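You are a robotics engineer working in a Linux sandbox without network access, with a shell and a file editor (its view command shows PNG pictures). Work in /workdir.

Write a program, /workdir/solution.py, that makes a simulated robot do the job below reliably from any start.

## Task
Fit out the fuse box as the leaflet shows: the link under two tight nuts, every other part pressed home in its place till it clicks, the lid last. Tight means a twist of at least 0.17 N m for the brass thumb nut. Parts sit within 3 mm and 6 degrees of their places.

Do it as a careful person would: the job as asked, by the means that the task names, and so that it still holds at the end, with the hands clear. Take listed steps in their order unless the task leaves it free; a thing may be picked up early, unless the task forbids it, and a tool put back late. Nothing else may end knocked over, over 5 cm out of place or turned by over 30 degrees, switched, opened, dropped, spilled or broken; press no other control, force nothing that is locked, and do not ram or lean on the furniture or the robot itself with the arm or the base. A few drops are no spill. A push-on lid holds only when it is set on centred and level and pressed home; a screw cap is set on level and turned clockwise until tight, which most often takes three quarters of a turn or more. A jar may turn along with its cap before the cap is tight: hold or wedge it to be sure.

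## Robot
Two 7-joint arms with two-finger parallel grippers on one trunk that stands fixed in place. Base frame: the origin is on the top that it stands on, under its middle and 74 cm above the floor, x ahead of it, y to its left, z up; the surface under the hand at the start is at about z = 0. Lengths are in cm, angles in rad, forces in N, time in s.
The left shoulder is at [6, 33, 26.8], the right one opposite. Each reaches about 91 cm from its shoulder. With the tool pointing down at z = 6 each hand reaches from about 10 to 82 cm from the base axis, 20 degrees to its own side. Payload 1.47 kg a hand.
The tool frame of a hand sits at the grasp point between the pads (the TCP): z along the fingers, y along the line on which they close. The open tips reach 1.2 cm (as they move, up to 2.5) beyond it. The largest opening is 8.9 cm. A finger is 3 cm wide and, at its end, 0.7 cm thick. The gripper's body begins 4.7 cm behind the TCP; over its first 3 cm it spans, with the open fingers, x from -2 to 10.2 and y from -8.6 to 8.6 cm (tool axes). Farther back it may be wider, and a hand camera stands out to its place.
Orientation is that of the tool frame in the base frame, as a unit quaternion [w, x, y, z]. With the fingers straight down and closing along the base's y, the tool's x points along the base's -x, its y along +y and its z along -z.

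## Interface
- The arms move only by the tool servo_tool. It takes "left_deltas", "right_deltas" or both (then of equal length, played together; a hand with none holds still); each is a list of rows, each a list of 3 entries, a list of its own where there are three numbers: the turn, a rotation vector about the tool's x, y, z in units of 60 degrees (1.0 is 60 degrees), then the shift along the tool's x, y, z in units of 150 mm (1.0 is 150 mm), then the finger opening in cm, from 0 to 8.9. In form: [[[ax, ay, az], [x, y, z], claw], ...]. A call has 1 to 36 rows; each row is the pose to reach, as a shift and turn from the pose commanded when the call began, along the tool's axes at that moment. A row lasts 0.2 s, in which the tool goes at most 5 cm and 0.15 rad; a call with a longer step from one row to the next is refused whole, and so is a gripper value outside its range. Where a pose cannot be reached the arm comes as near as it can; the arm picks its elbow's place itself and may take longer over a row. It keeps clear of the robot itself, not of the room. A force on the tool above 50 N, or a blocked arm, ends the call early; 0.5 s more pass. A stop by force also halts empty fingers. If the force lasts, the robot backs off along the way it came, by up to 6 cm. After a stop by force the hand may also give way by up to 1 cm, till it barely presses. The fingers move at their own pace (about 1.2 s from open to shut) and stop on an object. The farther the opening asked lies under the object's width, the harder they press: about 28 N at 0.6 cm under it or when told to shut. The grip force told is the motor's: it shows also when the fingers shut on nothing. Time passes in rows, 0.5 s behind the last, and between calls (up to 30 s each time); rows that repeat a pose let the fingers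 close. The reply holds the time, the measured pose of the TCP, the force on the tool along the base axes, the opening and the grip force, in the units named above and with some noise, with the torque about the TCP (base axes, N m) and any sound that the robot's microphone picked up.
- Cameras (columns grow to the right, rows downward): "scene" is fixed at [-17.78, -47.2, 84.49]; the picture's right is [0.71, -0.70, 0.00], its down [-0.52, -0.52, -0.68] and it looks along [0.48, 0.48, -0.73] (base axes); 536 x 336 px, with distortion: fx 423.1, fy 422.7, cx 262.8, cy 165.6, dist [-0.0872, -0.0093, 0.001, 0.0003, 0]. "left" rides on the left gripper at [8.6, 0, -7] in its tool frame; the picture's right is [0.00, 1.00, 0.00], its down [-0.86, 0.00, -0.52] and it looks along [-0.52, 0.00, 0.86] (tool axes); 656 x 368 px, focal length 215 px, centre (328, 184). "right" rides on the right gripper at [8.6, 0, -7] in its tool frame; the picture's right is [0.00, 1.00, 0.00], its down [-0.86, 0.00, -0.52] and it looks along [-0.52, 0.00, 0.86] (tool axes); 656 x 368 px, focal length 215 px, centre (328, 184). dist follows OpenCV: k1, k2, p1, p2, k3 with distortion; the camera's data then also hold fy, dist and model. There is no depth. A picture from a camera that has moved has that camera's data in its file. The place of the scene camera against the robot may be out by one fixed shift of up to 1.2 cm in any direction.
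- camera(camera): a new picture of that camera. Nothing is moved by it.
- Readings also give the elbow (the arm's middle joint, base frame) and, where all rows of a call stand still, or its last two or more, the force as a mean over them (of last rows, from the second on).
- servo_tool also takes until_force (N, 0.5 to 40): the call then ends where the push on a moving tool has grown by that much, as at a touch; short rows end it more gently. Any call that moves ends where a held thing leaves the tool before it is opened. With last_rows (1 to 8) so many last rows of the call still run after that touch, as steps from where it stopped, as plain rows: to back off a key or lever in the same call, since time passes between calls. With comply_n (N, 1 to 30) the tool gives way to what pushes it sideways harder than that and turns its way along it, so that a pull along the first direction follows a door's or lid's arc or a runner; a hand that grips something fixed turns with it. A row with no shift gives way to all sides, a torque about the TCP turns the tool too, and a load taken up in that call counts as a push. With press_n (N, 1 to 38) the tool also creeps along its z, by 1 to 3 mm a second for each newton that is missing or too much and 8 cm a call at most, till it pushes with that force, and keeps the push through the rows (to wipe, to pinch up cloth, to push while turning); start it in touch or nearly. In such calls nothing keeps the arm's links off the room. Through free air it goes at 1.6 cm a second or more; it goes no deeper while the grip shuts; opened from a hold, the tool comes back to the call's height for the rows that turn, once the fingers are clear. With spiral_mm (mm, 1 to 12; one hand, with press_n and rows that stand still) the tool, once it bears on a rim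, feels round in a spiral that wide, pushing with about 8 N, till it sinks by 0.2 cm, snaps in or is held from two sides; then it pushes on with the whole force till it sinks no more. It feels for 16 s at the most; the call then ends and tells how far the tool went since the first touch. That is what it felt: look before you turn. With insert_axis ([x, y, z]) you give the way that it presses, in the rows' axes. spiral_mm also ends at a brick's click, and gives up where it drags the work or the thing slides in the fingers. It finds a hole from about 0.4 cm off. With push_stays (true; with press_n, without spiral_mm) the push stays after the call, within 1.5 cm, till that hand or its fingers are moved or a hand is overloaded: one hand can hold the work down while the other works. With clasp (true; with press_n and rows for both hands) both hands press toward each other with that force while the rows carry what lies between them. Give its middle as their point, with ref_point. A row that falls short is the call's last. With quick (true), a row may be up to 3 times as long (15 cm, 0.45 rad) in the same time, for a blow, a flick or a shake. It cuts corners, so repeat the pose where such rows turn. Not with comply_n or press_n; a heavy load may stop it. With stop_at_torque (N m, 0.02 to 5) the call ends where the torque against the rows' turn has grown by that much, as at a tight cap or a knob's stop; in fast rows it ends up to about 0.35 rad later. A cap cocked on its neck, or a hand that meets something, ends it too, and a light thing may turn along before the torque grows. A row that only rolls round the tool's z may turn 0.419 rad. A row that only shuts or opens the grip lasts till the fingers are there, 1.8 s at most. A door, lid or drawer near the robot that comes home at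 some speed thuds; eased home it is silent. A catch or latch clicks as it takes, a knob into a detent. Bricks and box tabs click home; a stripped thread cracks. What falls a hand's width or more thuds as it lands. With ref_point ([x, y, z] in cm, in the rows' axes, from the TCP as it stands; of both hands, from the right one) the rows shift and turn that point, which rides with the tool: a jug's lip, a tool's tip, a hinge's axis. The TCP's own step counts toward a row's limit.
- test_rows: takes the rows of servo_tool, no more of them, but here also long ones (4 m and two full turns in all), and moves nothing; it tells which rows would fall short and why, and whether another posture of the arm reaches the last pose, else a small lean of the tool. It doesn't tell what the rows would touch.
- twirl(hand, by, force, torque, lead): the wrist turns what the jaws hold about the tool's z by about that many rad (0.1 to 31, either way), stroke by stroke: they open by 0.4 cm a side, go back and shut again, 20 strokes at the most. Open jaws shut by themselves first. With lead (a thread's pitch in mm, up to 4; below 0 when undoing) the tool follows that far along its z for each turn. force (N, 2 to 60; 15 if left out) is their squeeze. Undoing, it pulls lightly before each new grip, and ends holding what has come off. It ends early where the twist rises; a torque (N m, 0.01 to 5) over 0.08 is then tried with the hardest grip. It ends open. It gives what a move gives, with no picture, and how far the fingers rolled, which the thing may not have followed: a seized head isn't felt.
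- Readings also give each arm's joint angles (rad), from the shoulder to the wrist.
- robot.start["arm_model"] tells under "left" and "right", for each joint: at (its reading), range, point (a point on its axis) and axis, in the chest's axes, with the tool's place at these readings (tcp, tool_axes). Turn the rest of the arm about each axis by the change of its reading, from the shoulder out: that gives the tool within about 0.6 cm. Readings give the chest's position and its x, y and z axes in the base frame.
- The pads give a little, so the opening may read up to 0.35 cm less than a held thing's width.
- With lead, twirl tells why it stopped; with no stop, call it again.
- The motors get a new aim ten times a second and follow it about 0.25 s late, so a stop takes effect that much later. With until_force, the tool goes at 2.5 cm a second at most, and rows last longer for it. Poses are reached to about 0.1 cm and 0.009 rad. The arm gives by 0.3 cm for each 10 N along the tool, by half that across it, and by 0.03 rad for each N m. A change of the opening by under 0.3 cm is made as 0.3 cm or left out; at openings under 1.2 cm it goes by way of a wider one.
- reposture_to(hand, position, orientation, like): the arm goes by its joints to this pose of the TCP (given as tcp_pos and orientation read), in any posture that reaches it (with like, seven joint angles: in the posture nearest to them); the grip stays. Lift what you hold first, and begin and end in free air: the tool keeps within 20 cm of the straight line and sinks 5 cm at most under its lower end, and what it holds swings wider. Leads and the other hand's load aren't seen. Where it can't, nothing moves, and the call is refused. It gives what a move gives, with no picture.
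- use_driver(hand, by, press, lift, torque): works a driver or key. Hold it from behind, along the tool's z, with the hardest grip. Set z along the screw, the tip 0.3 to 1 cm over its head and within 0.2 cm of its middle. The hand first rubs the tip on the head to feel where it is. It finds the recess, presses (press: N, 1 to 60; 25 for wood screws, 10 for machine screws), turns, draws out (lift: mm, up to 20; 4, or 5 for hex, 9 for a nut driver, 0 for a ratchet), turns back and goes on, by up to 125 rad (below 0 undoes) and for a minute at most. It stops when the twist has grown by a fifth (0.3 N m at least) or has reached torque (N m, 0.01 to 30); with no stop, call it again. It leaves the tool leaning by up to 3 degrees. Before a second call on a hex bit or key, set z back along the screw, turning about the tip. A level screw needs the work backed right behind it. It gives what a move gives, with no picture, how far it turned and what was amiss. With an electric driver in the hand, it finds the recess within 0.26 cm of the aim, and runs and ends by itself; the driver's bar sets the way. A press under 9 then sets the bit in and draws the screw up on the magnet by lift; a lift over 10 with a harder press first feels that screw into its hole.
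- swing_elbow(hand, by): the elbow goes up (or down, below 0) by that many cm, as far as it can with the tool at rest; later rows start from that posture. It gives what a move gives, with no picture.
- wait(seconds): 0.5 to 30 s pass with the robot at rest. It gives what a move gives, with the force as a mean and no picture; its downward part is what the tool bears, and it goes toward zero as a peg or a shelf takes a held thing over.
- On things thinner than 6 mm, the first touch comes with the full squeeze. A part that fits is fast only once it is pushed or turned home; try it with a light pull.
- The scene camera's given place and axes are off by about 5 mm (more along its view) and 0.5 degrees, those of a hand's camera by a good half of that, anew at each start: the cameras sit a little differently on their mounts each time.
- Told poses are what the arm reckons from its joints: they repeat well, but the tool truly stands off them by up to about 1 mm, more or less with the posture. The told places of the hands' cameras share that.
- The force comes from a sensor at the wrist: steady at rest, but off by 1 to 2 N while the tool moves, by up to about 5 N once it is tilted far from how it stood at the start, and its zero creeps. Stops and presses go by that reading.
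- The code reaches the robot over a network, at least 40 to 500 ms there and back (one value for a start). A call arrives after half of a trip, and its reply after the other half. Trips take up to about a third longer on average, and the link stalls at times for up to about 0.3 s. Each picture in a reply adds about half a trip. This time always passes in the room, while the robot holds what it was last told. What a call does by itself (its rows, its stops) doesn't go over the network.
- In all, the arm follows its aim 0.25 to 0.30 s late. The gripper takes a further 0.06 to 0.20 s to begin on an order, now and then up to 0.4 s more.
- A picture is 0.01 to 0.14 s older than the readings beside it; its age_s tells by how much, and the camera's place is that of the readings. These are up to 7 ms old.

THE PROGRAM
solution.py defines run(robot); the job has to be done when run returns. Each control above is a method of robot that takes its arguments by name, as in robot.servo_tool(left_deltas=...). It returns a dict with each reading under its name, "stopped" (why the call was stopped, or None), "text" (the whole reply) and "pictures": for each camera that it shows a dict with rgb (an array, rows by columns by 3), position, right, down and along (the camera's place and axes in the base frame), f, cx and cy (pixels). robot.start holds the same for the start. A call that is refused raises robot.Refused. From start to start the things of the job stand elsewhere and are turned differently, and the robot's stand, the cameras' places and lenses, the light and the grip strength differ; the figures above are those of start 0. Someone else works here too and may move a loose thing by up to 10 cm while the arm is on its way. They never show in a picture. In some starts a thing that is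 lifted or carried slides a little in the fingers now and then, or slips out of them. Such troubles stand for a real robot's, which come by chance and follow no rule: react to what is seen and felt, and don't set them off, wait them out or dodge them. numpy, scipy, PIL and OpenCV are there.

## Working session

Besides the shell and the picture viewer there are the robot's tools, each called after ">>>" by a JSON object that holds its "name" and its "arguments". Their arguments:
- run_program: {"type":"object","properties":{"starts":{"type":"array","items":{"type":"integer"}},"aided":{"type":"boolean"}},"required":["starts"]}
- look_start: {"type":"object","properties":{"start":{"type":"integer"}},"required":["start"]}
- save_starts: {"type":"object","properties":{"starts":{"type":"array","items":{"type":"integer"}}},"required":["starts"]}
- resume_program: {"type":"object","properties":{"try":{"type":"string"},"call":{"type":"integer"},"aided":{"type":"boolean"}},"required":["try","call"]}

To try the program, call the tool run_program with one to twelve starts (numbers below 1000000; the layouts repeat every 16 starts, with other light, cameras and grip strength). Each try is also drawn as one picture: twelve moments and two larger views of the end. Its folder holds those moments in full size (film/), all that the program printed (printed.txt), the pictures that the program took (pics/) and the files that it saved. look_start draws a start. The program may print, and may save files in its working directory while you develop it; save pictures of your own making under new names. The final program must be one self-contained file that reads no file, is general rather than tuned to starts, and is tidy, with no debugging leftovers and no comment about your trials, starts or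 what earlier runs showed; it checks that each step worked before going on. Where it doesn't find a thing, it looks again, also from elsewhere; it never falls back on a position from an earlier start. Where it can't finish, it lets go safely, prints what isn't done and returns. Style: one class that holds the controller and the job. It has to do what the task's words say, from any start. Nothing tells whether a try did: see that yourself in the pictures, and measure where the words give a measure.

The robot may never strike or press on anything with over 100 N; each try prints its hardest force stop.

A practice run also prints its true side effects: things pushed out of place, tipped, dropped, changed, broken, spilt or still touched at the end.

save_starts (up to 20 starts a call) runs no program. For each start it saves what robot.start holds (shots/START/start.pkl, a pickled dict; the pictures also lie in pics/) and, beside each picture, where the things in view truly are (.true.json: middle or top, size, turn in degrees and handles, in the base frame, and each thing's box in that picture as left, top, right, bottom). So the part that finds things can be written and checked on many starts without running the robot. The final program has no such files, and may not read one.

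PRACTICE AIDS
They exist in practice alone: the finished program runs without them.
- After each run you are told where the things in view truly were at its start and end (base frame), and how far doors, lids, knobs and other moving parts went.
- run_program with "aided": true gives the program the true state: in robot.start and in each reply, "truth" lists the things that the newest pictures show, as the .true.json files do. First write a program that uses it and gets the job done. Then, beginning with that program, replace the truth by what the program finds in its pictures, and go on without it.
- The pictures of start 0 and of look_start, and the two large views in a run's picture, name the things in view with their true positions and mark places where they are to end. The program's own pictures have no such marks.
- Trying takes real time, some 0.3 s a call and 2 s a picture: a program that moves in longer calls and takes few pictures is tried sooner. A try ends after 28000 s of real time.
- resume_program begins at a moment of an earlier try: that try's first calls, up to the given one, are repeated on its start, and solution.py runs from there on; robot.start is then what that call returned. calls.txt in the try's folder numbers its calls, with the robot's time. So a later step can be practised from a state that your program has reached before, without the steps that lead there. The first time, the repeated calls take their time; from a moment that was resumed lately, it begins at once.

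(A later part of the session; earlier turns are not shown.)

```bash
cd /workdir && cat src/c_views.py src/d_fit.py
```

```text
# -------------------------------------------------------------------------------- pictures

def project(view, points):
    """Pixel columns and rows of points; points behind the camera fall far outside."""
    local = (np.asarray(points, float) - view.frame[:3, 3]) @ view.frame[:3, :3]
    depth = local[..., 2:]
    return np.where(depth > 0.5, local[..., :2] / np.maximum(depth, 0.5) * view.focal + view.centre, -999.0)


def on_level(view, pixels, height):
    """Where the rays of pixels meet a level plane."""
    flat = (np.asarray(pixels, float) - view.centre) / view.focal
    rays = np.concatenate([flat, np.ones_like(flat[..., :1])], -1) @ view.frame[:3, :3].T
    eye = view.frame[:3, 3]
    return eye + rays * ((height - eye[2]) / np.minimum(rays[..., 2:], -1e-3))


def lookup(image, pixels):
    """The image at a grid of pixels, interpolated; 0 outside."""
    return cv2.remap(image, pixels.astype(np.float32), None, cv2.INTER_LINEAR)


def paint(canvas, view, solids, value, grow=0):
    for solid in solids:
        local = place(inverse(view.frame), solid.corners)
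        if local[:, 2].max() < 1:
            continue
        front, back = local[local[:, 2] >= 1], local[local[:, 2] < 1]
        share = (front[:, None, 2:] - 1) / (front[:, None, 2:] - back[None, :, 2:])
        local = np.vstack([front, (front[:, None] + share * (back[None] - front[:, None])).reshape(-1, 3)])
        pixels = local[:, :2] / local[:, 2:] * view.focal + view.centre
        hull = cv2.convexHull(np.round(pixels * 4).astype(np.int32))
        cv2.fillConvexPoly(canvas, hull, value, shift=2)
        if grow:
            cv2.polylines(canvas, [hull], True, value, 2 * grow, shift=2)


def make_view(picture, hand, tool, opening):
    """A picture with its told place; the mask `open` leaves out the hand that carries the camera."""
    told = axes(picture["along"], picture["right"], picture["position"])
    view = SimpleNamespace(rgb=picture["rgb"], hand=hand, tool=tool, opening=opening, told=told, frame=told,
                           focal=picture["f"], centre=np.array([picture["cx"], picture["cy"]]) - 0.5, maps={})
    view.open = np.ones(view.rgb.shape[:2], np.float32)
    paint(view.open, view, moved(hand_solids(opening)[:-1], tool), 0.0, grow=9)
    return view


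def table_colour(views):
    """The colour of the bare, lit table as these pictures show it."""
    colours = []
    for view in views:
        rows, columns = np.nonzero(view.open[::6, ::6])
        spots = on_level(view, np.column_stack([columns, rows]) * 6, 0.0)
        near = (np.abs(spots[:, 0] - 30) < 20) & (np.abs(spots[:, 1]) < 45)
        colours.append(cv2.blur(view.rgb, (3, 3))[::6, ::6][rows[near], columns[near]])
    colours = np.vstack(colours).astype(float)
    brightness = colours.sum(1)
    low, high = np.percentile(brightness, (50, 85))
    return np.median(colours[(brightness >= low) & (brightness <= high)], axis=0).astype(np.float32)


def level_grid(frame, half_x, half_y, step):
    """Points on the x-y plane of a frame, with x along the rows."""
    xs, ys = (np.arange(-round(half / step), round(half / step) + 1) * step for half in (half_x, half_y))
    grid = np.stack(np.broadcast_arrays(xs[:, None], ys[None, :], 0.0), -1)
    return place(frame, grid)


def mosaic(views, grid, feature):
    """The mean over the views of a feature image, at the points of a grid."""
    total, count = 0.0, 1e-3
    for view in views:
        pixels = project(view, grid)
        total = total + lookup(feature(view) * view.open, pixels)
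        count = count + lookup(view.open, pixels)
    return (total / count).astype(np.float32)


def slot_distance(points, half_length):
    """How far points lie outside the gold frame of a slot at the origin."""
    return np.maximum(np.abs(points[..., 0]) - half_length, np.abs(points[..., 1]) - 0.2)


def correlate(image, pattern, noise):
    """Normalised correlation that stays low where the image is flatter than the noise."""
    pattern = (pattern - pattern.mean()).astype(np.float32)
    flat = np.full_like(pattern, 1 / pattern.size)
    mean, square = (cv2.matchTemplate(power, flat, cv2.TM_CCORR) for power in (image, image ** 2))
    spread = np.sqrt(np.maximum(square - mean ** 2, 0) + noise ** 2)
    return cv2.matchTemplate(image, pattern, cv2.TM_CCORR) / (spread * pattern.std() * pattern.size)


def locate_box(views):
    """The rough pose of the box, from its gold slots on a dark ground; None if it isn't seen."""
    def dark(view):
        return (cv2.blur(view.tone[..., 2], (7, 7)) < 0.5).astype(np.float32)

    def gold(view):
        return np.clip(view.tone[..., :2].mean(2) - view.tone[..., 2], 0, 0.25) * dark(view)

    step = 0.2
    grid = level_grid(shift(38, 0, FLOOR), 32, 60, step)
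    darkness, glint = (cv2.GaussianBlur(mosaic(views, grid, feature), (0, 0), 1.0) for feature in (dark, gold))
    best = (0.85, None)
    for yaw in np.arange(-30, 30.1, 1.5):
        local = level_grid(turn(Z, -yaw), 12, 15, step)
        bars = np.min([slot_distance(local - slot[:3], slot[3]) for slot in SLOTS], axis=0)
        plate = (np.abs(local[..., 0]) < 8.2) & (np.abs(local[..., 1]) < 11.4)
        match = (correlate(glint, cv2.GaussianBlur((bars < 0.1).astype(np.float32), (0, 0), 1.5), 0.005)
                 + correlate(darkness, plate.astype(float), 0.1))
        row, column = np.unravel_index(match.argmax(), match.shape)
        if match.max() > best[0]:
            x, y, _ = grid[row + plate.shape[0] // 2, column + plate.shape[1] // 2]
            best = (match.max(), shift(x, y) @ turn(Z, yaw))
    return best[1]


def measure_slots(view, box, reach):
    """The slots that the view shows clearly within reach of their expected places, and their pixels."""
    step = 0.04
    image = np.sqrt(view.rgb[..., :2].astype(np.float32).sum(2))
    matches = []
    for slot in SLOTS:
        pattern = np.exp(-(slot_distance(level_grid(np.eye(4), 1.6, 0.52, step), slot[3]) / 0.12) ** 2)
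        grid = level_grid(box @ shift(*slot[:3]), 1.6 + reach, 0.52 + reach, step)
        matches.append(correlate(lookup(image, project(view, grid)), pattern, 0.1))
    offsets = level_grid(np.eye(4), reach, reach, step)
    common = offsets.reshape(-1, 3)[cv2.GaussianBlur(np.sum(np.maximum(matches, 0), axis=0), (0, 0), 2).argmax()]
    near = np.abs(offsets - common).max(2) < 0.35
    found, pixels = [], []
    for slot, match in zip(SLOTS, matches):
        peak = np.max(match * near)
        if peak > 0.55:
            weights = np.maximum(match - 0.9 * peak, 0) * near
            offset = np.tensordot(weights, offsets, 2) / weights.sum()
            found.append(slot[:3])
            pixels.append(project(view, place(box, slot[:3] + offset)))
    return np.reshape(found, (-1, 3)), np.reshape(pixels, (-1, 2))


def solve_mounts(views, sightings, box):
    """The box's pose, and for each hand its camera's error and the bias of its told place."""
    spread = np.r_[np.tile([0.3, 0.3, 0.5, 0.007, 0.007, 0.007, 0.06, 0.06, 0.06], 2), 2, 2, 0.05, 0.1,
                   np.tile([0.025, 0.025, 0.02, 0.0007, 0.0007, 0.0007], len(views))]

    def unpack(scaled):
        values = scaled * spread
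        mounts = {hand: nudge(values[9 * i:9 * i + 6]) for i, hand in enumerate(HANDS)}
        biases = {hand: shift(*values[9 * i + 6:9 * i + 9]) for i, hand in enumerate(HANDS)}
        return box @ nudge([*values[18:21], 0, 0, values[21]]), mounts, biases, values[22:].reshape(-1, 6)

    def misses(scaled):
        frame, mounts, biases, wobbles = unpack(scaled)
        rows = [scaled]
        for view, (slots, pixels), wobble in zip(views, sightings, wobbles):
            view.frame = biases[view.hand] @ view.told @ mounts[view.hand] @ nudge(wobble)
            rows.append((project(view, place(frame, slots)) - pixels).ravel() / 0.4)
        return np.concatenate(rows)

    solution = least_squares(misses, np.zeros(len(spread)), loss="soft_l1", max_nfev=25).x
    miss = np.median(np.abs(misses(solution)[len(spread):])) * 0.4
    return (*unpack(solution)[:3], miss)


# ------------------------------------------------------------------ fitting models to pictures

LEVELS = 48
EDGE_WAYS = 6
EDGE_WEIGHT = 5.0
DOUBT = 0.05


def first(row):
    return row[0]


def colour_table():
    """For each material, how likely it is at each colour bin."""
    level = ((np.arange(LEVELS, dtype=np.float32) + 0.5) / LEVELS) ** 2 * 2.2
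    tones = np.stack(np.meshgrid(level, level, level, indexing="ij"), -1).reshape(-1, 1, 3)
    hue, saturation, value = cv2.cvtColor(tones, cv2.COLOR_RGB2HSV).reshape(-1, 3).T
    density = {}
    for name, (h, dh, s, ds, v, dv) in COLOURS.items():
        hue_spread = np.minimum(np.hypot(dh, 1.2 / (saturation * np.sqrt(value) + 1e-3)), 110)
        misses = (((hue - h + 180) % 360 - 180) / hue_spread) ** 2 + ((saturation - s) / ds) ** 2 + (np.log(value / v) / dv) ** 2
        density[name] = (1 + misses / 8) ** -5.5 / (hue_spread * ds * dv)
    total = sum(density.values()) + 0.004
    density["any"] = np.max(list(density.values()), axis=0) + 0.002
    return {name: (row / total).astype(np.float32) for name, row in density.items()}


LIKELIHOOD = colour_table()


def likely(view, material):
    """For each pixel, how likely it shows that material."""
    if "bins" not in view.maps:
        smooth = cv2.GaussianBlur(view.tone, (0, 0), 0.6)
        steps = np.minimum(np.sqrt(smooth / 2.2) * LEVELS, LEVELS - 1).astype(np.int32)
        view.maps["bins"] = steps @ np.array([LEVELS ** 2, LEVELS, 1], np.int32)
    return LIKELIHOOD[material][view.maps["bins"]]


def edge_maps(view):
    """How much of a sharp edge each pixel shows, for each direction across the edge."""
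    if "edges" not in view.maps:
        image = cv2.GaussianBlur(np.sqrt(view.tone + 0.02), (0, 0), 0.7)
        across, down = (cv2.Sobel(image, cv2.CV_32F, dx, 1 - dx, scale=1 / 8) for dx in (1, 0))
        maps = []
        for angle in np.arange(EDGE_WAYS) * np.pi / EDGE_WAYS:
            slope = np.sqrt(((across * float(np.cos(angle)) + down * float(np.sin(angle))) ** 2).mean(2))
            strength = np.log1p(slope / 0.012)
            maps.append((strength - cv2.GaussianBlur(strength, (0, 0), 3.0)) * view.open * 0.4)
        view.maps["edges"] = maps
    return view.maps["edges"]


def explained(view, known):
    """For each pixel, how likely it shows the table or the known solids."""
    total, covered = np.zeros_like(view.open), np.zeros_like(view.open)
    for material in {solid.material for solid in known}:
        mask = np.zeros_like(view.open)
        paint(mask, view, [solid for solid in known if solid.material == material], 1.0, grow=2)
        total += mask * (likely(view, material) if material else 1.0)
        covered = np.maximum(covered, mask)
    return np.minimum(total + (1 - cv2.erode(covered, np.ones((9, 9)))) * likely(view, "table"), 1)


def support(view, material, ground):
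    """For each pixel, the log odds of the material against what is known to be there."""
    return np.log((likely(view, material) + DOUBT) / (ground + DOUBT)) * view.open


class Fitter:
    """Scores poses of one shape by the colours and edges that some views show around a spot."""

    def __init__(self, model, views, known, spot, grounds=None):
        self.model, self.views = model, views
        self.names = names = sorted({name for name in model.materials if name})
        self.layers = np.array([names.index(name) + EDGE_WAYS if name else -1 for name in model.materials])
        grounds = grounds or [explained(view, known) for view in views]
        self.stacks = [np.vstack(edge_maps(view) + [support(view, name, ground) for name in names])
                       for view, ground in zip(views, grounds)]
        reach = np.linalg.norm(model.size) / 2 + 1.5
        sight_lines = [np.linspace(spot, view.frame[:3, 3], 16) for view in views]
        self.screens = [[solid for solid in known if clearance(ray, [solid]).min() < reach] for ray in sight_lines]
        self.rng = np.random.default_rng(0)

    def samples(self, frame):
        """For each view, the model's points that it sees, with their layers and weights."""
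        model, result = self.model, []
        faces, edges = model.faces, model.edges
        for view, screens in zip(self.views, self.screens):
            eye = place(inverse(frame), view.frame[:3, 3])
            face_weights = faces[:, 6] * (unit(eye - faces[:, :3]) * faces[:, 3:6]).sum(1) * (self.layers >= 0)
            rays = unit(eye - edges[:, :3])
            facing = ((rays * edges[:, 6:9]).sum(1) > 0) * 1 + ((rays * edges[:, 9:12]).sum(1) > 0)
            across = np.cross(rays, edges[:, 3:6]) @ frame[:3, :3].T @ view.frame[:3, :3]
            edge_weights = (EDGE_WEIGHT * edges[:, 12] * np.linalg.norm(across, axis=1)
                            * ((facing == 1) + 0.6 * (facing == 2) * edges[:, 13]))
            ways = np.round(np.arctan2(across[:, 1], across[:, 0]) / np.pi * EDGE_WAYS).astype(int) % EDGE_WAYS
            weights = np.r_[face_weights, edge_weights]
            keep = weights > 1e-3
            points, layers, weights = np.vstack([faces[:, :3], edges[:, :3]])[keep], np.r_[self.layers, ways][keep], weights[keep]
            world = place(frame, points)
            keep = ~hidden(points, eye, model.solids) & ~hidden(world, view.frame[:3, 3], screens)
            result.append((world[keep], layers[keep], weights[keep] * min(1.2, 17 / np.linalg.norm(eye))))
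        return result

    def scores(self, samples, motions):
        """The score of the samples after each of a stack of rigid motions."""
        total = np.zeros(len(motions))
        for view, stack, (points, layers, weights) in zip(self.views, self.stacks, samples):
            if len(points):
                height = len(view.open)
                frames = (inverse(view.frame) @ motions).astype(np.float32)
                local = frames[:, :3, :3] @ points.T.astype(np.float32) + frames[:, :3, 3:]
                scale = np.float32(view.focal) / np.maximum(local[:, 2], 0.5)
                columns, rows = (local[:, i] * scale + np.float32(view.centre[i]) for i in (0, 1))
                columns[(rows < 0) | (rows > height - 1)] = -9
                rows += (layers * height).astype(np.float32)
                total += cv2.remap(stack, columns, rows, cv2.INTER_LINEAR) @ weights
        return total

    def score(self, frame):
        return self.scores(self.samples(frame), np.eye(4)[None])[0]

    def merits(self, frame):
        """How well the views bear out a pose: the mean strength of its edges, and its share of right colours."""
        edges, length, agreed, area = 0.0, 0.0, 0.0, 0.0
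        for view, stack, (points, layers, weights) in zip(self.views, self.stacks, self.samples(frame)):
            if len(points):
                pixels = project(view, points)[None]
                weights = weights * lookup(view.open, pixels)[0]
                on_edge = layers < EDGE_WAYS
                edges += (weights * on_edge) @ lookup(stack, pixels + np.outer(layers, (0, len(view.open))))[0]
                length += weights @ on_edge
                area += weights @ ~on_edge
                for i, name in enumerate(self.names):
                    fits = np.minimum(3 * likely(view, name) / likely(view, "any"), 1)
                    agreed += (weights * (layers == EDGE_WAYS + i)) @ lookup(fits, pixels)[0]
        return edges / max(length, 30), agreed / max(area, 2)

    def motions(self, frame, changes):
        """Shifts and turns about the model's middle, as a stack of poses."""
        middle = place(frame, self.model.middle)
        result = np.tile(np.eye(4), (len(changes), 1, 1))
        result[:, :3, :3] = Rotation.from_rotvec(changes[:, 3:]).as_matrix()
        result[:, :3, 3] = middle - result[:, :3, :3] @ middle + changes[:, :3]
        return result

    def scan(self, frame, shifts):
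        """The best of some shifts of a pose, with its score."""
        motions = self.motions(frame, np.column_stack([shifts, np.zeros_like(shifts)]))
        scores = self.scores(self.samples(frame), motions)
        return scores.max(), motions[scores.argmax()] @ frame

    def refine(self, frame, freedom, rounds=2):
        """Climb to the best pose nearby; the rows of freedom are the steps (shift and turn) to explore."""
        freedom = np.array(freedom, float)
        for _ in range(rounds):
            samples = self.samples(frame)
            mean, spread = np.zeros(len(freedom)), np.eye(len(freedom))
            for _ in range(6):
                tries = self.rng.multivariate_normal(mean, spread, 16 * len(freedom), method="cholesky")
                scores = self.scores(samples, self.motions(frame, tries @ freedom))
                best = tries[np.argsort(-scores)[:len(tries) // 6]]
                spread = 0.7 * (best - mean).T @ (best - mean) / len(best) + 0.2 * spread
                mean = best.mean(0)
            frame = self.motions(frame, (mean @ freedom)[None])[0] @ frame
            freedom = freedom * 0.45
        return self.score(frame), frame

    def sweep(self, frame, reach, yaws, step=0.5):
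        """The best pose of a thing that stands on the table, within reach (along x and y) of a guess."""
        shifts = level_grid(np.eye(4), *reach, step).reshape(-1, 3)
        turns = self.motions(frame, np.outer(np.radians(yaws), np.eye(6)[5]))
        found = sorted((self.scan(motion @ frame, shifts) for motion in turns), key=first, reverse=True)
        freedom = np.diag([step, step, 0, 0, 0, 2 * step / self.model.size.max()])[[0, 1, 5]]
        return max((self.refine(frame, freedom, 3) for _, frame in found[:3]), key=first)

    def search(self, spot, reach=0.9, keep=5):
        """The best pose about a spot among all the ways in which the thing may rest."""
        steps = np.arange(-reach, reach + 0.01, 0.3)
        shifts = np.array(list(itertools.product(steps, steps, (-0.5, 0, 0.5))))
        found = [self.scan(shift(*spot) @ rest @ shift(*-self.model.middle), shifts) for rest in rests(self.model)]
        found = [self.refine(frame, FREE, 2) for _, frame in sorted(found, key=first, reverse=True)[:keep]]
        return max((self.refine(frame, FREE, 3) for _, frame in sorted(found, key=first, reverse=True)[:2]), key=first)


def rests(model):
    """Turns of a thing that lies, stands, or stands on its head."""
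    lying = [turn(Z, yaw) @ turn(Y, 90) @ turn(Z, 90 + roll) for roll in model.rolls for yaw in range(0, 360, 20)]
    return lying + [turn(Z, yaw) @ way for way in (DOWN, np.eye(4)) for yaw in range(0, 180, 20)]


FREE = np.diag([0.25, 0.25, 0.25, 0.14, 0.14, 0.14])
ON_TABLE = FREE[[0, 1, 5]]


class Thing:
    """A part at a pose, with how well the pictures bore that out."""

    def __init__(self, kind, frame, merit=1.0):
        self.kind, self.shape, self.pose, self.merit = kind, SHAPES[kind], frame, merit

    @property
    def middle(self):
        return place(self.pose, self.shape.middle)


class Held(Thing):
    """A part in a hand, posed in the tool's frame; use tells what the grip is good for: set, pass or move."""

    def __init__(self, kind, frame, width, use):
        super().__init__(kind, frame)
        self.width, self.use, self.setbacks = width, use, 0


def sees(view, spot, solids):
    return lookup(view.open, project(view, spot)[None, None])[0, 0] > 0.5 and not hidden(spot[None], view.frame[:3, 3], solids)[0]


def nearest_views(views, spot, solids, count):
    """Indices of the views that show a spot best."""
    def cost(i):
        local = place(inverse(views[i].frame), spot)
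        return np.linalg.norm(local) * (1 + np.abs(local[:2]).max() / max(local[2], 1) / 3)

    return sorted((i for i, view in enumerate(views) if sees(view, spot, solids)), key=cost)[:count]


def surface(grid, solids):
    """The grid, raised onto the low things that stand on the table."""
    flat = grid.reshape(-1, 3).copy()
    for solid in solids:
        top = solid.corners[:, 2].max()
        if top < 5:
            inside = clearance(flat * (1, 1, 0) + (0, 0, top - 0.02), [solid]) < 0
            flat[inside, 2] = np.maximum(flat[inside, 2], top)
    return flat.reshape(grid.shape)


def peaks(image, count):
    """Indices of the strongest blobs of about a part's size."""
    image = cv2.GaussianBlur(image, (0, 0), 2.0) - cv2.GaussianBlur(image, (0, 0), 8.0)
    rows, columns = np.nonzero((image >= cv2.dilate(image, np.ones((9, 9)))) & (image > 0.03))
    return [(rows[i], columns[i]) for i in np.argsort(-image[rows, columns])[:count]]


def levelled(model, frame):
    """The nearest pose in which a thing rests flat on the table."""
    up = frame[2, :3]
    if model.round and abs(up[2]) < 0.7:
        face, depth = unit(up * (1, 1, 0)), model.size[0] / 2
    else:
        axis = np.abs(up).argmax()
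        face, depth = np.eye(3)[axis] * np.sign(up[axis]), model.size[axis] / 2
    normal, middle = frame[:3, :3] @ face, place(frame, model.middle)
    righting = turn(unit(np.cross(normal, Z)), np.degrees(np.arccos(min(normal[2], 1))))
    return shift(middle[0], middle[1], depth) @ righting @ pose(frame[:3, :3]) @ shift(*-model.middle)


def settle(fitter, frame):
    """The pose made level if the thing seems to rest flat on the table, else as it is."""
    model = fitter.model
    level = levelled(model, frame)
    distance, angle = gap(level @ shift(*model.middle), frame @ shift(*model.middle))
    if distance > 0.3 or angle > 11:
        return frame
    freedom = [*ON_TABLE, *([np.r_[0, 0, 0, level[:3, 2] * 0.2]] if model.round else [])]
    score, level = fitter.refine(level, np.array(freedom) * 0.5)
    return level if score > 0.88 * fitter.score(frame) else frame


def examine(kind, views, known, spot, grounds=None, reach=0.9):
    """The thing of that kind as the views show it about a spot."""
    fitter = Fitter(SHAPES[kind], views, known, spot, grounds)
    if kind == "lid":
        _, frame = fitter.sweep(shift(spot[0], spot[1], fitter.model.size[2]) @ DOWN, (2, 2), range(0, 180, 6))
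    else:
        frame = settle(fitter, fitter.search(spot, reach)[1])
    return Thing(kind, frame, np.prod(fitter.merits(frame)))


def solids_of(things):
    return [solid for thing in things for solid in moved(thing.shape.solids, thing.pose)]


def detect(views, known, wanted, grid, mistakes):
    """The wanted things (a list of kinds) that the views show over a grid on the table."""
    found, wanted = [], list(wanted)
    ground_grid = surface(grid, known) + 0.9 * Z
    for attempt in range(4):
        solids = known + solids_of(found)
        grounds = [explained(view, solids) for view in views]
        candidates = []
        for kind in sorted(set(wanted) - set(() if attempt else PALE)):
            spots = grid + 6 * Z if kind == "lid" else ground_grid
            clues = {id(view): sum(np.maximum(support(view, mark, ground), 0) for mark in SHAPES[kind].marks)
                     for view, ground in zip(views, grounds)}
            for index in peaks(mosaic(views, spots, lambda view: clues[id(view)]), wanted.count(kind) + attempt + 1):
                chosen = nearest_views(views, spots[index], known, 4)
                if len(chosen) > 1:
                    candidates.append(examine(kind, [views[i] for i in chosen], solids, spots[index],
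                                              [grounds[i] for i in chosen], 1.5 if kind in PALE else 0.9))
        count = len(found)
        for thing in sorted(candidates, key=lambda thing: -thing.merit):
            if thing.kind in wanted and thing.merit > 0.1 and all(
                    np.linalg.norm(thing.middle - other.middle) > 1.6
                    for other in found + [other for other in mistakes if other.kind == thing.kind]):
                found.append(thing)
                wanted.remove(thing.kind)
        if not wanted or attempt and len(found) == count:
            break
    return found


def locate_fixture(model, guess, views, known, reach):
    """The pose of a rack or the leaflet, which stand near their usual places."""
    points = place(guess, model.edges[:, :3])
    shown = [lookup(view.open, project(view, points)[None])[0] @ (1 / np.linalg.norm(points - view.frame[:3, 3], axis=1))
             for view in views]
    fitter = Fitter(model, [views[i] for i in np.argsort(shown)[-5:]], known, place(guess, model.middle))
    return fitter.sweep(guess, reach, range(-15, 16, 3), 0.7)[1]
```

```bash
cd /workdir && cat src/d_grasp.py src/e_motion.py
```

```text
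# -------------------------------------------------------------------------------- grasping

PAD = 1.5
NUT = 2.24
SWING = 34.0


def hold_width(model):
    return np.ptp(model.solids[0].corners @ model.grip)


def top_grip(model, spin=0.0, pitch=0.0):
    """The tool's pose in a part's frame when it holds the part by its top to set it in."""
    along = np.cross(model.grip, Z)
    corner = -np.sign(pitch) * np.array([min(PAD, np.ptp(model.solids[0].corners @ along) / 2), PAD])
    return (turn(Z, spin) @ axes(Z, along) @ shift(corner[0], 0, model.depth) @ turn(Y, pitch)
            @ shift(-corner[1], 0, -tip_reach(hold_width(model))))


def spins(kind):
    """The turns about its own axis that leave a part the same."""
    return range(0, 360, 30 if kind == "nut" else 180)


def hand_room(tool, openings, solids):
    """The room that a hand leaves to the table and the solids."""
    spheres = carried(tool, np.vstack([hand_spheres(round(opening, 1)) for opening in openings]))
    return min(room_left(spheres, solids), (spheres[:, 2] - spheres[:, 3]).min())


def taking_spins(model, giver, width):
    """The top grips with which a second hand may take a part that the first holds so (in the part's frame)."""
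    if giver[2, 0] < 0.5:
        return []
    solids = moved(hand_solids(width + 1.2), giver)
    result = []
    for spin in (0, 180):
        taker = top_grip(model, spin)
        spheres = carried(taker, hand_spheres(round(hold_width(model) + 1.2, 1)))
        fingertips = spheres[:, 3] == 0
        if (room_left(spheres[fingertips], moved(finger_solids(width), giver)) > 0.1
                and room_left(spheres[~fingertips], solids) > 0.5 and taker[:3, 0] @ giver[:3, 2] > -0.5):
            result.append(spin)
    return result


def closing_axes(thing):
    """Lines (in the part's frame) along which the jaws may close on it, each with a cost."""
    up = thing.pose[2, :3]
    if thing.kind == "link":
        lines = [(Y, 0.0), (Z, 2.0)]
    elif not thing.shape.round:
        lines = [(X, 0.0), (Y, 0.0), (Z, 2.0)]
    elif abs(up[2]) < 0.7:
        lines = [(unit(np.cross(up, Z)), 0.0), (Z, 2.0)]
    else:
        lines = [(turn(Z, angle)[:3, 0], 0.0) for angle in range(0, 180, 30)]
    return [(jaw, cost) for jaw, cost in lines if abs(jaw @ up) < 0.6]


def side_grips(thing):
    """Tool poses in the part's frame that pinch its body, each with the width held and a cost."""
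    model, up = thing.shape, thing.pose[2, :3]
    body = model.solids[0].corners
    low, high = body.min(0), body.max(0)
    size = np.array([0.8, 0.8, high[2] - low[2]]) if model.round else high - low
    cloud = (low + high) / 2 + size * np.array(list(itertools.product(np.linspace(-0.45, 0.45, 8), repeat=3)))
    for jaw, cost in closing_axes(thing):
        ends = (body if abs(jaw @ model.grip) > 0.9 and thing.kind == "link" else model.corners) @ jaw
        width, area = np.ptp(ends), size.prod() / np.abs(jaw @ np.diag(size)).max()
        centre = (low + high) / 2
        centre = centre + jaw * ((ends.max() + ends.min()) / 2 - centre @ jaw)
        down = unit(jaw * (jaw @ up) - up)
        for sign, pitch, offset in itertools.product((1, -1), (0, 12, -12, 24, -24, 36, -36), np.arange(-2, 2.1, 0.25)):
            base = axes(down, np.cross(sign * jaw, down), centre) @ turn(Y, pitch) @ shift(offset, 0, 0)
            local = place(inverse(base), cloud)
            depths = local[np.abs(local[:, 0]) < PAD, 2]
            if len(depths):
                yield base, depths, area / len(cloud), width, cost + abs(pitch) / 20


def grasps(thing, solids):
    """All the ways to take a thing, cheapest first."""
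    model, result = thing.shape, []
    span = np.linalg.norm(model.size) / 2
    close = [solid for solid in solids if clearance(thing.middle[None], [solid])[0] < span + 9]

    def consider(grip, width, cost, use, slacks):
        tool = thing.pose @ grip
        for slack in slacks:
            if width + slack <= WIDE and hand_room(tool, (width, width + slack), close) > 0.09:
                spare = hand_room(tool @ shift(z=-0.4), (width, width + slack), close)
                cost += 6 * max(0.0, 0.45 - spare) + 1.5 * max(0.0, 1.2 - slack)
                result.append(SimpleNamespace(tool=tool, grip=grip, width=width, opening=width + slack, use=use, cost=cost))
                return True
        return False

    if thing.pose[2, 2] < -0.8:
        pitches = (0, 12, -12, 24, -24) if thing.kind in ("link", "lid") else (0,)
        for spin, pitch in itertools.product(spins(thing.kind), pitches):
            consider(top_grip(model, spin, pitch), hold_width(model), abs(pitch) / 10, "set",
                     (2.4 if thing.kind == "lid" else 1.2, 0.6))
    if thing.kind != "lid":
        for base, depths, piece, width, cost in side_grips(thing):
            tips = place(thing.pose @ base, [(x, y, 0) for x in (-PAD, PAD) for y in (-width / 2 - 1.3, width / 2 + 1.3)])
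            deepest = min(depths.max() + 0.5, (tips[:, 2].min() - 0.12) / -(thing.pose @ base)[2, 2])
            for depth in deepest - np.array([0, 0.15, 0.3, 0.5, 0.8, 1.2]):
                area, grip = piece * (depths < depth).sum(), base @ shift(z=depth - tip_reach(width))
                if area < 0.42:
                    break
                if hand_room(thing.pose @ grip, (width,), close) > 0.09:
                    use = "pass" if thing.kind != "nut" and taking_spins(model, grip, width) else "move"
                    share = (depths < depth).sum() / 512
                    consider(grip, width, cost + 2 * (1 - share) + 3 * max(0.0, 0.8 - area) + 6 * (use == "move"), use, (1.2, 0.6))
                    break
    return sorted(result, key=lambda grasp: grasp.cost)


def nearest_hand(spot):
    """The hand on a spot's side, unless the spot is too near to that arm's base."""
    hand = "left" if spot[1] > 0 else "right"
    return hand if np.hypot(spot[0] - 6, abs(spot[1]) - 33) > 17 else OTHER[hand]


# --------------------------------------------------------------------------------- the job

class Setback(Exception):
    """A step didn't work out; the job looks again and tries anew."""


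class Refusal(Setback):
    """The robot didn't take a call; nothing has moved."""


def parking(hand):
    return upright((24, 60 * SIDE[hand], 28), 180 + 40 * SIDE[hand])


class FuseBoxJob:
    """Drives both arms through the leaflet's steps."""

    def __init__(self, robot):
        self.robot = robot
        self.readings = robot.start
        chest = np.array(robot.start["chest position"], float)
        self.chains = {hand: arm_chain(robot.start["arm_model"][hand], chest) for hand in HANDS}
        self.claw = {hand: self.opening(hand) for hand in HANDS}
        self.aim = dict.fromkeys(HANDS)
        self.mount = {hand: np.eye(4) for hand in HANDS}
        self.bias = {hand: np.eye(4) for hand in HANDS}
        self.white = dict.fromkeys(HANDS)
        self.held = dict.fromkeys(HANDS)
        self.box = None
        self.fixtures = []
        self.markings = []
        self.loose = []
        self.seated = []
        self.mistakes = []
        self.failed_grasps = []
        self.last_seen = None
        self.clicked = False
        self.todo = [step for group in LEAFLET_STEPS for step in group]

    # ---- readings

    def tool(self, hand):
        w, x, y, z = self.readings[hand + "_orientation"]
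        return self.bias[hand] @ pose(Rotation.from_quat([x, y, z, w]).as_matrix(), self.readings[hand + "_tcp_pos"])

    def opening(self, hand):
        return round(float(np.clip(self.readings[hand + "_gripper_width"], 0.0, WIDE)), 2)

    def angles(self, hand):
        return np.array(self.readings[hand + "_joint angles"])

    def force(self, hand):
        return np.array(self.readings[hand + "_wrist_force"])

    def call(self, control, **arguments):
        """Use a control, note what was heard, and make sure that nothing held has been lost."""
        try:
            self.readings = getattr(self.robot, control)(**arguments)
        except self.robot.Refused as refusal:
            raise Refusal(f"{control} was refused: {refusal}") from refusal
        self.clicked |= any(sound in str(self.readings.get("heard")) for sound in ("snap", "click"))
        for hand, held in self.held.items():
            if held and self.opening(hand) < held.width - 0.45:
                self.held[hand], self.aim[hand] = None, None
                self.last_seen = self.tool(hand)[:3, 3]
                raise Setback(f"the {held.kind} has left the {hand} hand")

    def picture(self, hand):
        picture = self.robot.camera(camera=hand)["pictures"][hand]
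        view = make_view(picture, hand, inverse(self.bias[hand]) @ self.tool(hand), self.opening(hand))
        view.frame = self.bias[hand] @ view.told @ self.mount[hand]
        if self.white[hand] is None:
            self.white[hand] = table_colour([view])
        view.tone = view.rgb / self.white[hand]
        return view

    # ---- moving

    def commanded(self, hand):
        """The pose from which the next rows count."""
        tool, aim = self.tool(hand), self.aim[hand]
        return aim if aim is not None and gap(tool, aim)[0] < 0.25 else tool

    def follow(self, hand, path, claws=None, **options):
        """Move through a list of poses and openings; tells whether the move ran to its end."""
        back, claws = inverse(self.commanded(hand)), claws or [self.claw[hand]] * len(path)
        rows = [[(rotation_vector(back @ frame) / np.radians(60)).tolist(), (place(back, frame[:3, 3]) / 15).tolist(),
                 float(claw)] for frame, claw in zip(path, claws)]
        self.claw[hand] = claws[-1]
        self.call("servo_tool", **{hand + "_deltas": rows}, **options)
        whole = not self.readings["stopped"]
        self.aim[hand] = path[-1] if whole else None
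        return whole

    def glide(self, hand, target, step=3.0, **options):
        """Move in a straight line; tells whether the move ran to its end."""
        return self.follow(hand, line(self.commanded(hand), target, step), **options)

    def move(self, hand, target, step=3.0, **options):
        """Move in a straight line that has to be free."""
        if not self.glide(hand, target, step, **options) or gap(self.tool(hand), target)[0] > 0.35:
            raise Setback(f"the {hand} hand didn't get to its place: {self.readings['stopped']}")

    def stand(self, hand, count, **options):
        self.call("servo_tool", **{hand + "_deltas": [[[0, 0, 0], [0, 0, 0], float(self.claw[hand])]] * count},
                  **options)

    def grip(self, hand, claw):
        self.claw[hand] = claw
        self.stand(hand, 2)

    def obstacles(self, without=None):
        things = [thing for thing in self.loose + self.seated if thing is not without]
        return self.fixtures + [solid for thing in things for solid in moved([thing.shape.hull], thing.pose)]

    def scenery(self, without=None):
        """All that pictures are known to show."""
        things = [thing for thing in self.loose + self.seated if thing is not without]
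        return self.fixtures + self.markings + ROBOT_SOLIDS + solids_of(things)

    def hand_model(self, hand):
        return moved(hand_solids(self.opening(hand)), self.tool(hand))

    def load_spheres(self, hand):
        """Spheres over a hand and what it holds, in the tool's frame."""
        spheres = hand_spheres(round(self.opening(hand), 1))
        held = self.held[hand]
        if held is not None:
            points = place(held.pose, edge_samples(held.shape.hull, 2.0)[:, :3].tolist() + held.shape.hull.corners.tolist())
            spheres = np.vstack([spheres, np.column_stack([points, np.zeros(len(points))])])
        return spheres

    def bulk(self, hand, angles=None):
        """Spheres over a whole arm, as it stands or in another posture."""
        angles = self.angles(hand) if angles is None else angles
        return np.vstack([*arm_spheres(self.chains[hand], angles),
                          carried(forward(self.chains[hand], angles)[0], body_spheres(self.opening(hand)))])

    def posture(self, hand, target):
        return posture(self.chains[hand], SIDE[hand], target)

    def arm_room(self, hand, angles, spheres, solids, bulk):
        """The room that a posture leaves to the things and the table, and to the robot itself."""
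        upper, fore = arm_spheres(self.chains[hand], angles)
        outer = np.vstack([carried(forward(self.chains[hand], angles)[0], spheres), fore])
        return (min(room_left(outer, solids), (outer[:, 2] - outer[:, 3]).min()),
                min(room_left(outer, ROBOT_SOLIDS), sphere_gap(np.vstack([outer[outer[:, 3] > 0], upper]), bulk) - 2))

    def reach(self, hand, target, margin=1.0, bulk=None):
        """A posture in which the hand stands at the target with room to spare, or None."""
        angles = self.posture(hand, target)
        if angles is None:
            return None
        bulk = self.bulk(OTHER[hand]) if bulk is None else bulk
        things, own = self.arm_room(hand, angles, self.load_spheres(hand), self.obstacles(), bulk)
        return angles if things > margin and own > 0.3 else None

    def sweep_is_free(self, hand, start, end):
        """Whether turning the joints evenly from one posture to another keeps clear of everything."""
        spheres, solids, bulk = self.load_spheres(hand), self.obstacles(), self.bulk(OTHER[hand])
        shares = np.linspace(0, 1, 4 + int(np.abs(end - start).max() / 0.2))
        rooms = np.array([self.arm_room(hand, start + share * (end - start), spheres, solids, bulk)
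                          for share in shares])
        return rooms[:, 0].min() > 3.0 and rooms[:, 1].min() > min(1.0, rooms[0, 1] - 0.3, rooms[-1, 1] - 0.3)

    def swing(self, hand, target, angles):
        told = inverse(self.bias[hand]) @ target
        x, y, z, w = Rotation.from_matrix(told[:3, :3]).as_quat()
        self.call("reposture_to", hand=hand, position=told[:3, 3].tolist(),
                  orientation=[float(w), float(x), float(y), float(z)], like=angles.tolist())
        if self.readings["stopped"] or gap(self.tool(hand), target)[0] > 0.6:
            self.aim[hand] = None
            raise Setback(f"the {hand} arm stopped on its way: {self.readings['stopped']}")
        self.aim[hand] = target

    def stations(self, hand, end):
        """Poses at, behind or over a pose, from which the arm may swing, with their postures."""
        result = []
        for back, up in ((0, 0), (3, 0), (7, 0), (0, 5), (12, 0), (0, 12)):
            station = shift(z=up) @ end @ shift(z=-back)
            angles = self.reach(hand, station, 3.6)
            if angles is not None:
                result.append((station, angles))
        return result

    def route(self, hand, target, refused):
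        """A clear way to a pose as its name and its stations, or None; ways that were refused are left out."""
        here, now, chain = self.tool(hand), self.angles(hand), self.chains[hand]
        lifts = [station for station, _ in self.stations(hand, here) if station[2, 3] > here[2, 3] + 1]
        starts = [(here, now)] + [(lift, converge(chain, lift, now, chain.low, chain.high)[0])
                                  for lift in lifts or [shift(z=8) @ here]]
        ends = self.stations(hand, target)
        hub = upright((32, 24 * SIDE[hand], 28), 135 * SIDE[hand])
        hubs = [(hub, self.posture(hand, hub))]
        ways = itertools.product(range(2), range(len(starts)), range(len(ends)))
        for detour, i, j in sorted(ways, key=lambda way: (way[0], sum(way))):
            stops = [starts[i], *hubs[:detour], ends[j]]
            if (detour, j) not in refused and all(
                    self.sweep_is_free(hand, one[1], two[1]) for one, two in zip(stops, stops[1:])):
                return (detour, j), stops
        return None

    def line_is_free(self, hand, target):
        """Whether the arm can go straight to a pose without coming nearer to things than at its ends."""
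        here, angles, chain = self.tool(hand), self.angles(hand), self.chains[hand]
        spheres, solids, bulk = self.load_spheres(hand), self.obstacles(), self.bulk(OTHER[hand])
        rooms = []
        for frame in [here] + line(here, target, 2.0):
            angles, error = converge(chain, frame, angles, chain.low, chain.high)
            rooms.append(self.arm_room(hand, angles, spheres, solids, bulk) if error < 4e-3 else (-9, -9))
        return (np.min(rooms, axis=0) > np.clip(np.minimum(rooms[0], rooms[-1]) - 0.3, 0, (2.0, 0.3))).all()

    def travel(self, hand, target):
        """Go to a pose in free air by a way that is clear."""
        refused = []
        while not within(self.tool(hand), target, 3.0, 25.0):
            route = self.route(hand, target, refused) if len(refused) < 3 else None
            if route is None:
                if not self.line_is_free(hand, target):
                    raise Setback(f"there is no clear way for the {hand} arm")
                break
            name, stops = route
            if not within(self.tool(hand), stops[0][0], 0.5, 5.0):
                self.move(hand, stops[0][0])
            try:
                for station, angles in stops[1:]:
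                    self.swing(hand, station, angles)
                break
            except Refusal:
                refused.append(name)
        if not within(self.commanded(hand), target, 0.03, 0.3):
            self.move(hand, target)

    def park(self, hand):
        if gap(self.tool(hand), parking(hand))[0] > 1:
            self.travel(hand, parking(hand))

    def parked_bulk(self, hand):
        return self.bulk(hand, self.posture(hand, parking(hand)))
```

```bash
cd /workdir && cat src/f_look.py dev/x_dev.py dev/x_run.py
```

```text
    # ---- looking

    def view_from(self, hand, target):
        """A picture from that tool pose, or None if the hand can't get there."""
        if self.reach(hand, target) is None:
            return None
        try:
            self.travel(hand, target)
        except Setback:
            return None
        return self.picture(hand)

    def view_of(self, hand, spot, distance, yaws, slants=(25, 40)):
        """A picture of a spot from the first of these sides that the hand can see it from, or None."""
        screens = self.fixtures + ROBOT_SOLIDS + self.hand_model(OTHER[hand])
        screens = [solid for solid in screens if clearance(spot[None], [solid])[0] > 0]
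        for farther, slant, yaw in itertools.product((0, 7), slants, yaws):
            target = looking_at(spot, distance + farther, yaw, slant)
            if not hidden(spot[None], (target @ CAMERA)[:3, 3], screens)[0]:
                view = self.view_from(hand, target)
                if view is not None:
                    return view
        return None

    def find_box(self):
        views = []
        for x, y, slant in ((34, 20, 18), (32, 34, 10), (30, 14, 30)):
            for hand in HANDS:
                view = self.view_from(hand, looking_at((x, y * SIDE[hand], 0), 38, 0, slant))
                views += [view] if view else []
            self.box = locate_box(views) if views else None
            if self.box is not None:
                return views
        raise Setback("the fuse box isn't to be seen")

    def find_fixtures(self, views):
        """Place the box, the wall, the racks and the leaflet among the things to keep clear of."""
        self.fixtures, self.markings = moved(BOX_SOLIDS + [WALL], self.box), moved(BOX_MARKINGS, self.box)
        for model, usual in RACKS:
            solids = moved(model.solids, locate_fixture(model, self.box @ usual, views, self.scenery(), (7, 8)))
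            self.fixtures += solids[:1]
            self.markings += solids[1:]
        model, usual = LEAFLET
        self.fixtures += moved([LEAFLET_STAND], locate_fixture(model, self.box @ usual, views, self.scenery(), (5, 15)))

    def calibrate(self):
        """Look at the box from all sides to learn its place and how each camera sits on its hand."""
        views = []
        for hand in HANDS:
            self.park(OTHER[hand])
            for yaw, slant, distance in ((0, 20, 27), (0, 25, 18), (90, 25, 18), (180, 25, 18), (270, 20, 19),
                                         (180, 8, 22)):
                view = self.view_from(hand, self.box @ looking_at((0, 0, FLOOR), distance, yaw * SIDE[hand], slant))
                views += [view] if view else []
        for reach in (1.12, 0.48):
            sightings = [measure_slots(view, self.box, reach) for view in views]
            counts = [sum(len(slots) for view, (slots, _) in zip(views, sightings) if view.hand == hand) for hand in HANDS]
            if min(counts) < 30:
                raise Setback("too few of the box's slots are seen to calibrate the cameras")
            self.box, self.mount, self.bias, miss = solve_mounts(views, sightings, self.box)
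        self.aim = dict.fromkeys(HANDS)
        if miss > 0.5:
            raise Setback("the pictures of the box don't agree")
        return views

    def overview(self, spots, distance=30, yaws=(0, 180, 90, 270)):
        """Pictures from above some spots on the table."""
        views = []
        for hand in sorted(HANDS, key=lambda hand: gap(self.tool(hand), parking(hand))[0] < 1):
            mine = [spot for spot in spots if nearest_hand(spot) == hand]
            if mine:
                self.park(OTHER[hand])
            views += [self.view_of(hand, np.array([x, y, 1.0]), distance, yaws[::1 if x > 20 else -1], (15, 30))
                      for x, y in mine]
        return [view for view in views if view]

    def table_spots(self, offset=0.0):
        x, y = self.box[:2, 3]
        return [(spot_x, y + side + offset) for side in (-38, -13, 13, 38) for spot_x in (x + 14, x - 6, 12)]

    def missing(self):
        """The kinds still to be fitted whose places aren't known."""
        kinds = [step.kind for step in self.todo]
        for thing in self.loose + [held for held in self.held.values() if held]:
            if thing.kind in kinds:
                kinds.remove(thing.kind)
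        return kinds

    def spot_things(self, views):
        x, y = self.box[:2, 3]
        grid = level_grid(shift((x + 33) / 2, y), (x + 39) / 2, 55, 0.4)
        self.loose += detect(views, self.scenery(), self.missing(), grid, self.mistakes)

    def survey(self):
        """Get to know the bench: the box, the cameras, the fixtures and the loose things."""
        views = self.find_box()
        self.find_fixtures(views)
        views = self.calibrate()[::2] + self.overview(self.table_spots())
        self.find_fixtures(views)
        self.spot_things(views)

    def search(self, kind, attempt):
        """Look for what is missing: first about where it was last, then all over and from other sides."""
        if self.last_seen is not None:
            x, y = self.last_seen[:2]
            self.last_seen = None
            self.spot_things(self.overview([(x + dx, y + dy) for dx, dy in ((0, -7), (-5, 7), (5, 7))], 27))
        if not any(thing.kind == kind for thing in self.loose):
            yaws = (0, 180, 90, 270) if attempt % 2 else (90, 270, 0, 180)
            self.spot_things(self.overview(self.table_spots(6 * (attempt % 3 - 1)), 26, yaws))
        if not any(thing.kind == kind for thing in self.loose):
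            raise Setback(f"no {kind} is to be seen")

    def review(self, target, views):
        """Fit a thing and its neighbours anew to close views; gives the thing as it is now."""
        for thing in [other for other in self.loose if other is not target and other.kind != "lid"
                      and np.linalg.norm(other.middle - target.middle) < 7]:
            if all(sees(view, thing.middle + 0.5 * Z, self.scenery(thing)) for view in views):
                fresh = examine(thing.kind, views, self.scenery(thing), thing.middle, reach=0.6)
                if fresh.merit > 0.13:
                    self.loose[self.loose.index(thing)] = fresh
        self.loose.remove(target)
        kinds = [kind for kind in PALE if any(step.kind == kind for step in self.todo)] if target.kind in PALE else [target.kind]
        fresh = max((examine(kind, views, self.scenery(), target.middle) for kind in kinds), key=lambda thing: thing.merit)
        latest = np.prod(Fitter(fresh.shape, views[-1:], self.scenery(), fresh.middle).merits(fresh.pose))
        self.note("review", target.kind, fresh.kind, fresh.merit, latest, fresh.middle, fresh.pose[2, :3])
        if fresh.merit < 0.12 or latest < 0.08:
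            self.last_seen = target.middle
            self.mistakes += [target] if target.kind in PALE else []
            raise Setback(f"the {target.kind} isn't where it was seen")
        if fresh.kind != target.kind:
            self.loose = [thing for thing in self.loose if thing.kind != fresh.kind] + [fresh]
            raise Setback(f"what looked like the {target.kind} is the {fresh.kind}")
        self.loose.append(fresh)
        return fresh

    def side_view(self, hand):
        """A picture by the other hand of what a hand holds, taken across the sight of its own camera, or None."""
        tool, model = self.tool(hand), self.held[hand].shape
        spot = place(tool @ self.held[hand].pose, (0, 0, model.size[2] - 0.6))
        yaws = sorted(heading(tool) + np.array([90, -90, 125, -125, 160, -160, 60, -60]),
                      key=lambda yaw: -np.cos(np.radians(yaw - 70 * SIDE[hand])))
        return self.view_of(OTHER[hand], spot, 18 + model.size.max() / 2, yaws, (60, 68, 50))

    def measure_held(self, hand, side_view):
        """Learn from a hand's own camera and a side view how its part sits between the pads."""
        held, tool = self.held[hand], self.tool(hand)
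        views = [self.picture(hand), side_view]
        for view in views:
            view.open[:] = 1
        frame = tool @ held.pose
        known = self.scenery() + [solid for each in HANDS for solid in self.hand_model(each)[:8]]
        fitter = Fitter(held.shape, views, known, place(frame, held.shape.middle))
        along, across, down = tool[:3, :3].T
        shifts = [np.r_[way, 0, 0, 0] for way in (0.2 * along, 0.04 * across, 0.2 * down)]
        turns = [np.r_[0, 0, 0, way] for way in [0.07 * across] + [0.12 * frame[:3, 2]] * (held.kind == "flasher")]
        found = max((fitter.refine(frame, np.array(shifts + turns) * scale, 3) for scale in (0.5, 1, 2, 2)), key=first)[1]
        change = inverse(tool @ shift(*held.middle)) @ found @ inverse(held.pose) @ shift(*held.middle)
        self.note("held", held.kind, fitter.score(found), fitter.score(frame), fitter.merits(found), change[:3, 3], np.degrees(rotation_vector(change)), self.robot.near(shift(*place(found, held.shape.middle)), tool, place(found, held.shape.middle)))
        self.dump("held", hand, held, views, known, tool)
        if np.prod(fitter.merits(found)) > 0.1:
            held.pose = inverse(tool) @ found

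    def note(self, *items):
        import numpy as np
        np.set_printoptions(precision=2,suppress=True,linewidth=200)
        f=lambda x: f'{x:.2f}' if isinstance(x,float) else str(np.array(x)) if isinstance(x,tuple) and x and isinstance(x[0],float) else str(x)
        print(f'[{self.robot.count} t{self.readings.get("time",0):.0f}]',*map(f,items),file=self.log,flush=True)

    def dump(self, name, *items):
        import pickle
        def slim(x):
            if isinstance(x,list): return [slim(y) for y in x]
            if isinstance(x,Thing): return (x.kind,x.pose)
            if hasattr(x,'rgb'): return {k:v for k,v in vars(x).items() if k not in('tone','open','maps')}|{'white':self.white[x.hand]}
            return x
        pickle.dump(slim(list(items)),open(f'{name}_{self.robot.count:04d}.pkl','wb'))

    def save(self):
        import pickle
        d={k:v for k,v in vars(self).items() if k not in('robot','log','readings','picture')}
        for k in('loose','seated','mistakes'): d[k]=[(t.kind,t.pose,t.merit) for t in d[k]]
        d['held']={h:t and (t.kind,t.pose,t.width,t.use) for h,t in d['held'].items()}
        allsteps=[s for g in LEAFLET_STEPS for s in g]; d['todo']=[i for i,s in enumerate(allsteps) if any(s is t for t in d['todo'])]
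        pickle.dump(d,open(f'state_{self.robot.count:04d}.pkl','wb'))

    def load(self,path):
        import pickle
        d=pickle.load(open(path,'rb')); allsteps=[s for g in LEAFLET_STEPS for s in g]
        for k in('loose','seated','mistakes'): d[k]=[Thing(*t) for t in d[k]]
        d['held']={h:t and Held(*t) for h,t in d['held'].items()}; d['todo']=[allsteps[i] for i in d['todo']]
        vars(self).update(d)


class Counting:
    def __init__(s,robot,count=0):
        s.r=robot; s.Refused=robot.Refused; s.start=robot.start; s.count=count; s.truth=[]; s.cf=open('calls.pkl','wb')
    def near(s,T,tool=None,p=None):
        t=min(s.truth,key=lambda t:np.linalg.norm(np.array(t['centre'])-T[:3,3]),default=None)
        if tool is not None: return t and ('err',((p-t['centre'])@tool[:3,:3]).round(2).tolist(),t['tilt'])
        return t and (t['name'],t['centre'],t['yaw'],t['tilt'])
    def __getattr__(s,n):
        def f(**k):
            try: r=getattr(s.r,n)(**k)
            except s.Refused as e:
                s.job.note('REFUSED',n,str(e)[:200],k.get('hand'),k.get('position')); raise
            s.count+=1
            import pickle; pickle.dump((s.count,n,k,{a:b for a,b in r.items() if a not in('pictures','truth')},dict(s.job.aim),dict(s.job.bias)),s.cf); s.cf.flush()
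            if 'truth' in r and n=='camera': s.truth=r['truth']
            if r.get('stopped') and not('as was asked' in r['stopped'] or 'amount asked' in r['stopped']): s.job.note('STOPPED',n,r['stopped'])
            return r
        return f


def dev_job(robot,state=None):
    import pickle
    R=Counting(robot,int(state[-8:-4]) if state else 0)
    if state: R.start={**pickle.load(open('/workdir/shots/0/start.pkl','rb')),**robot.start}
    j=FuseBoxJob(R); j.log=open('log.txt','w'); R.job=j
    plain=j.picture; vf=open('views.pkl','wb')
    def picture(hand):
        v=plain(hand); v.n=R.count
        pickle.dump({k:x for k,x in vars(v).items() if k not in('tone','open','maps','rgb')}|{'white':j.white[hand],'truth':R.truth},vf); vf.flush()
        return v
    j.picture=picture
    if state: j.load(state)
    return j


def run(robot):
    j=dev_job(robot,'/workdir/runs/014_start0/state_0069.pkl')
    j.todo=j.todo[2:]
    for step in j.todo[:]:
        ok=j.fit(step); j.save()
        if not ok: j.note('FAILED',step.kind); break
```

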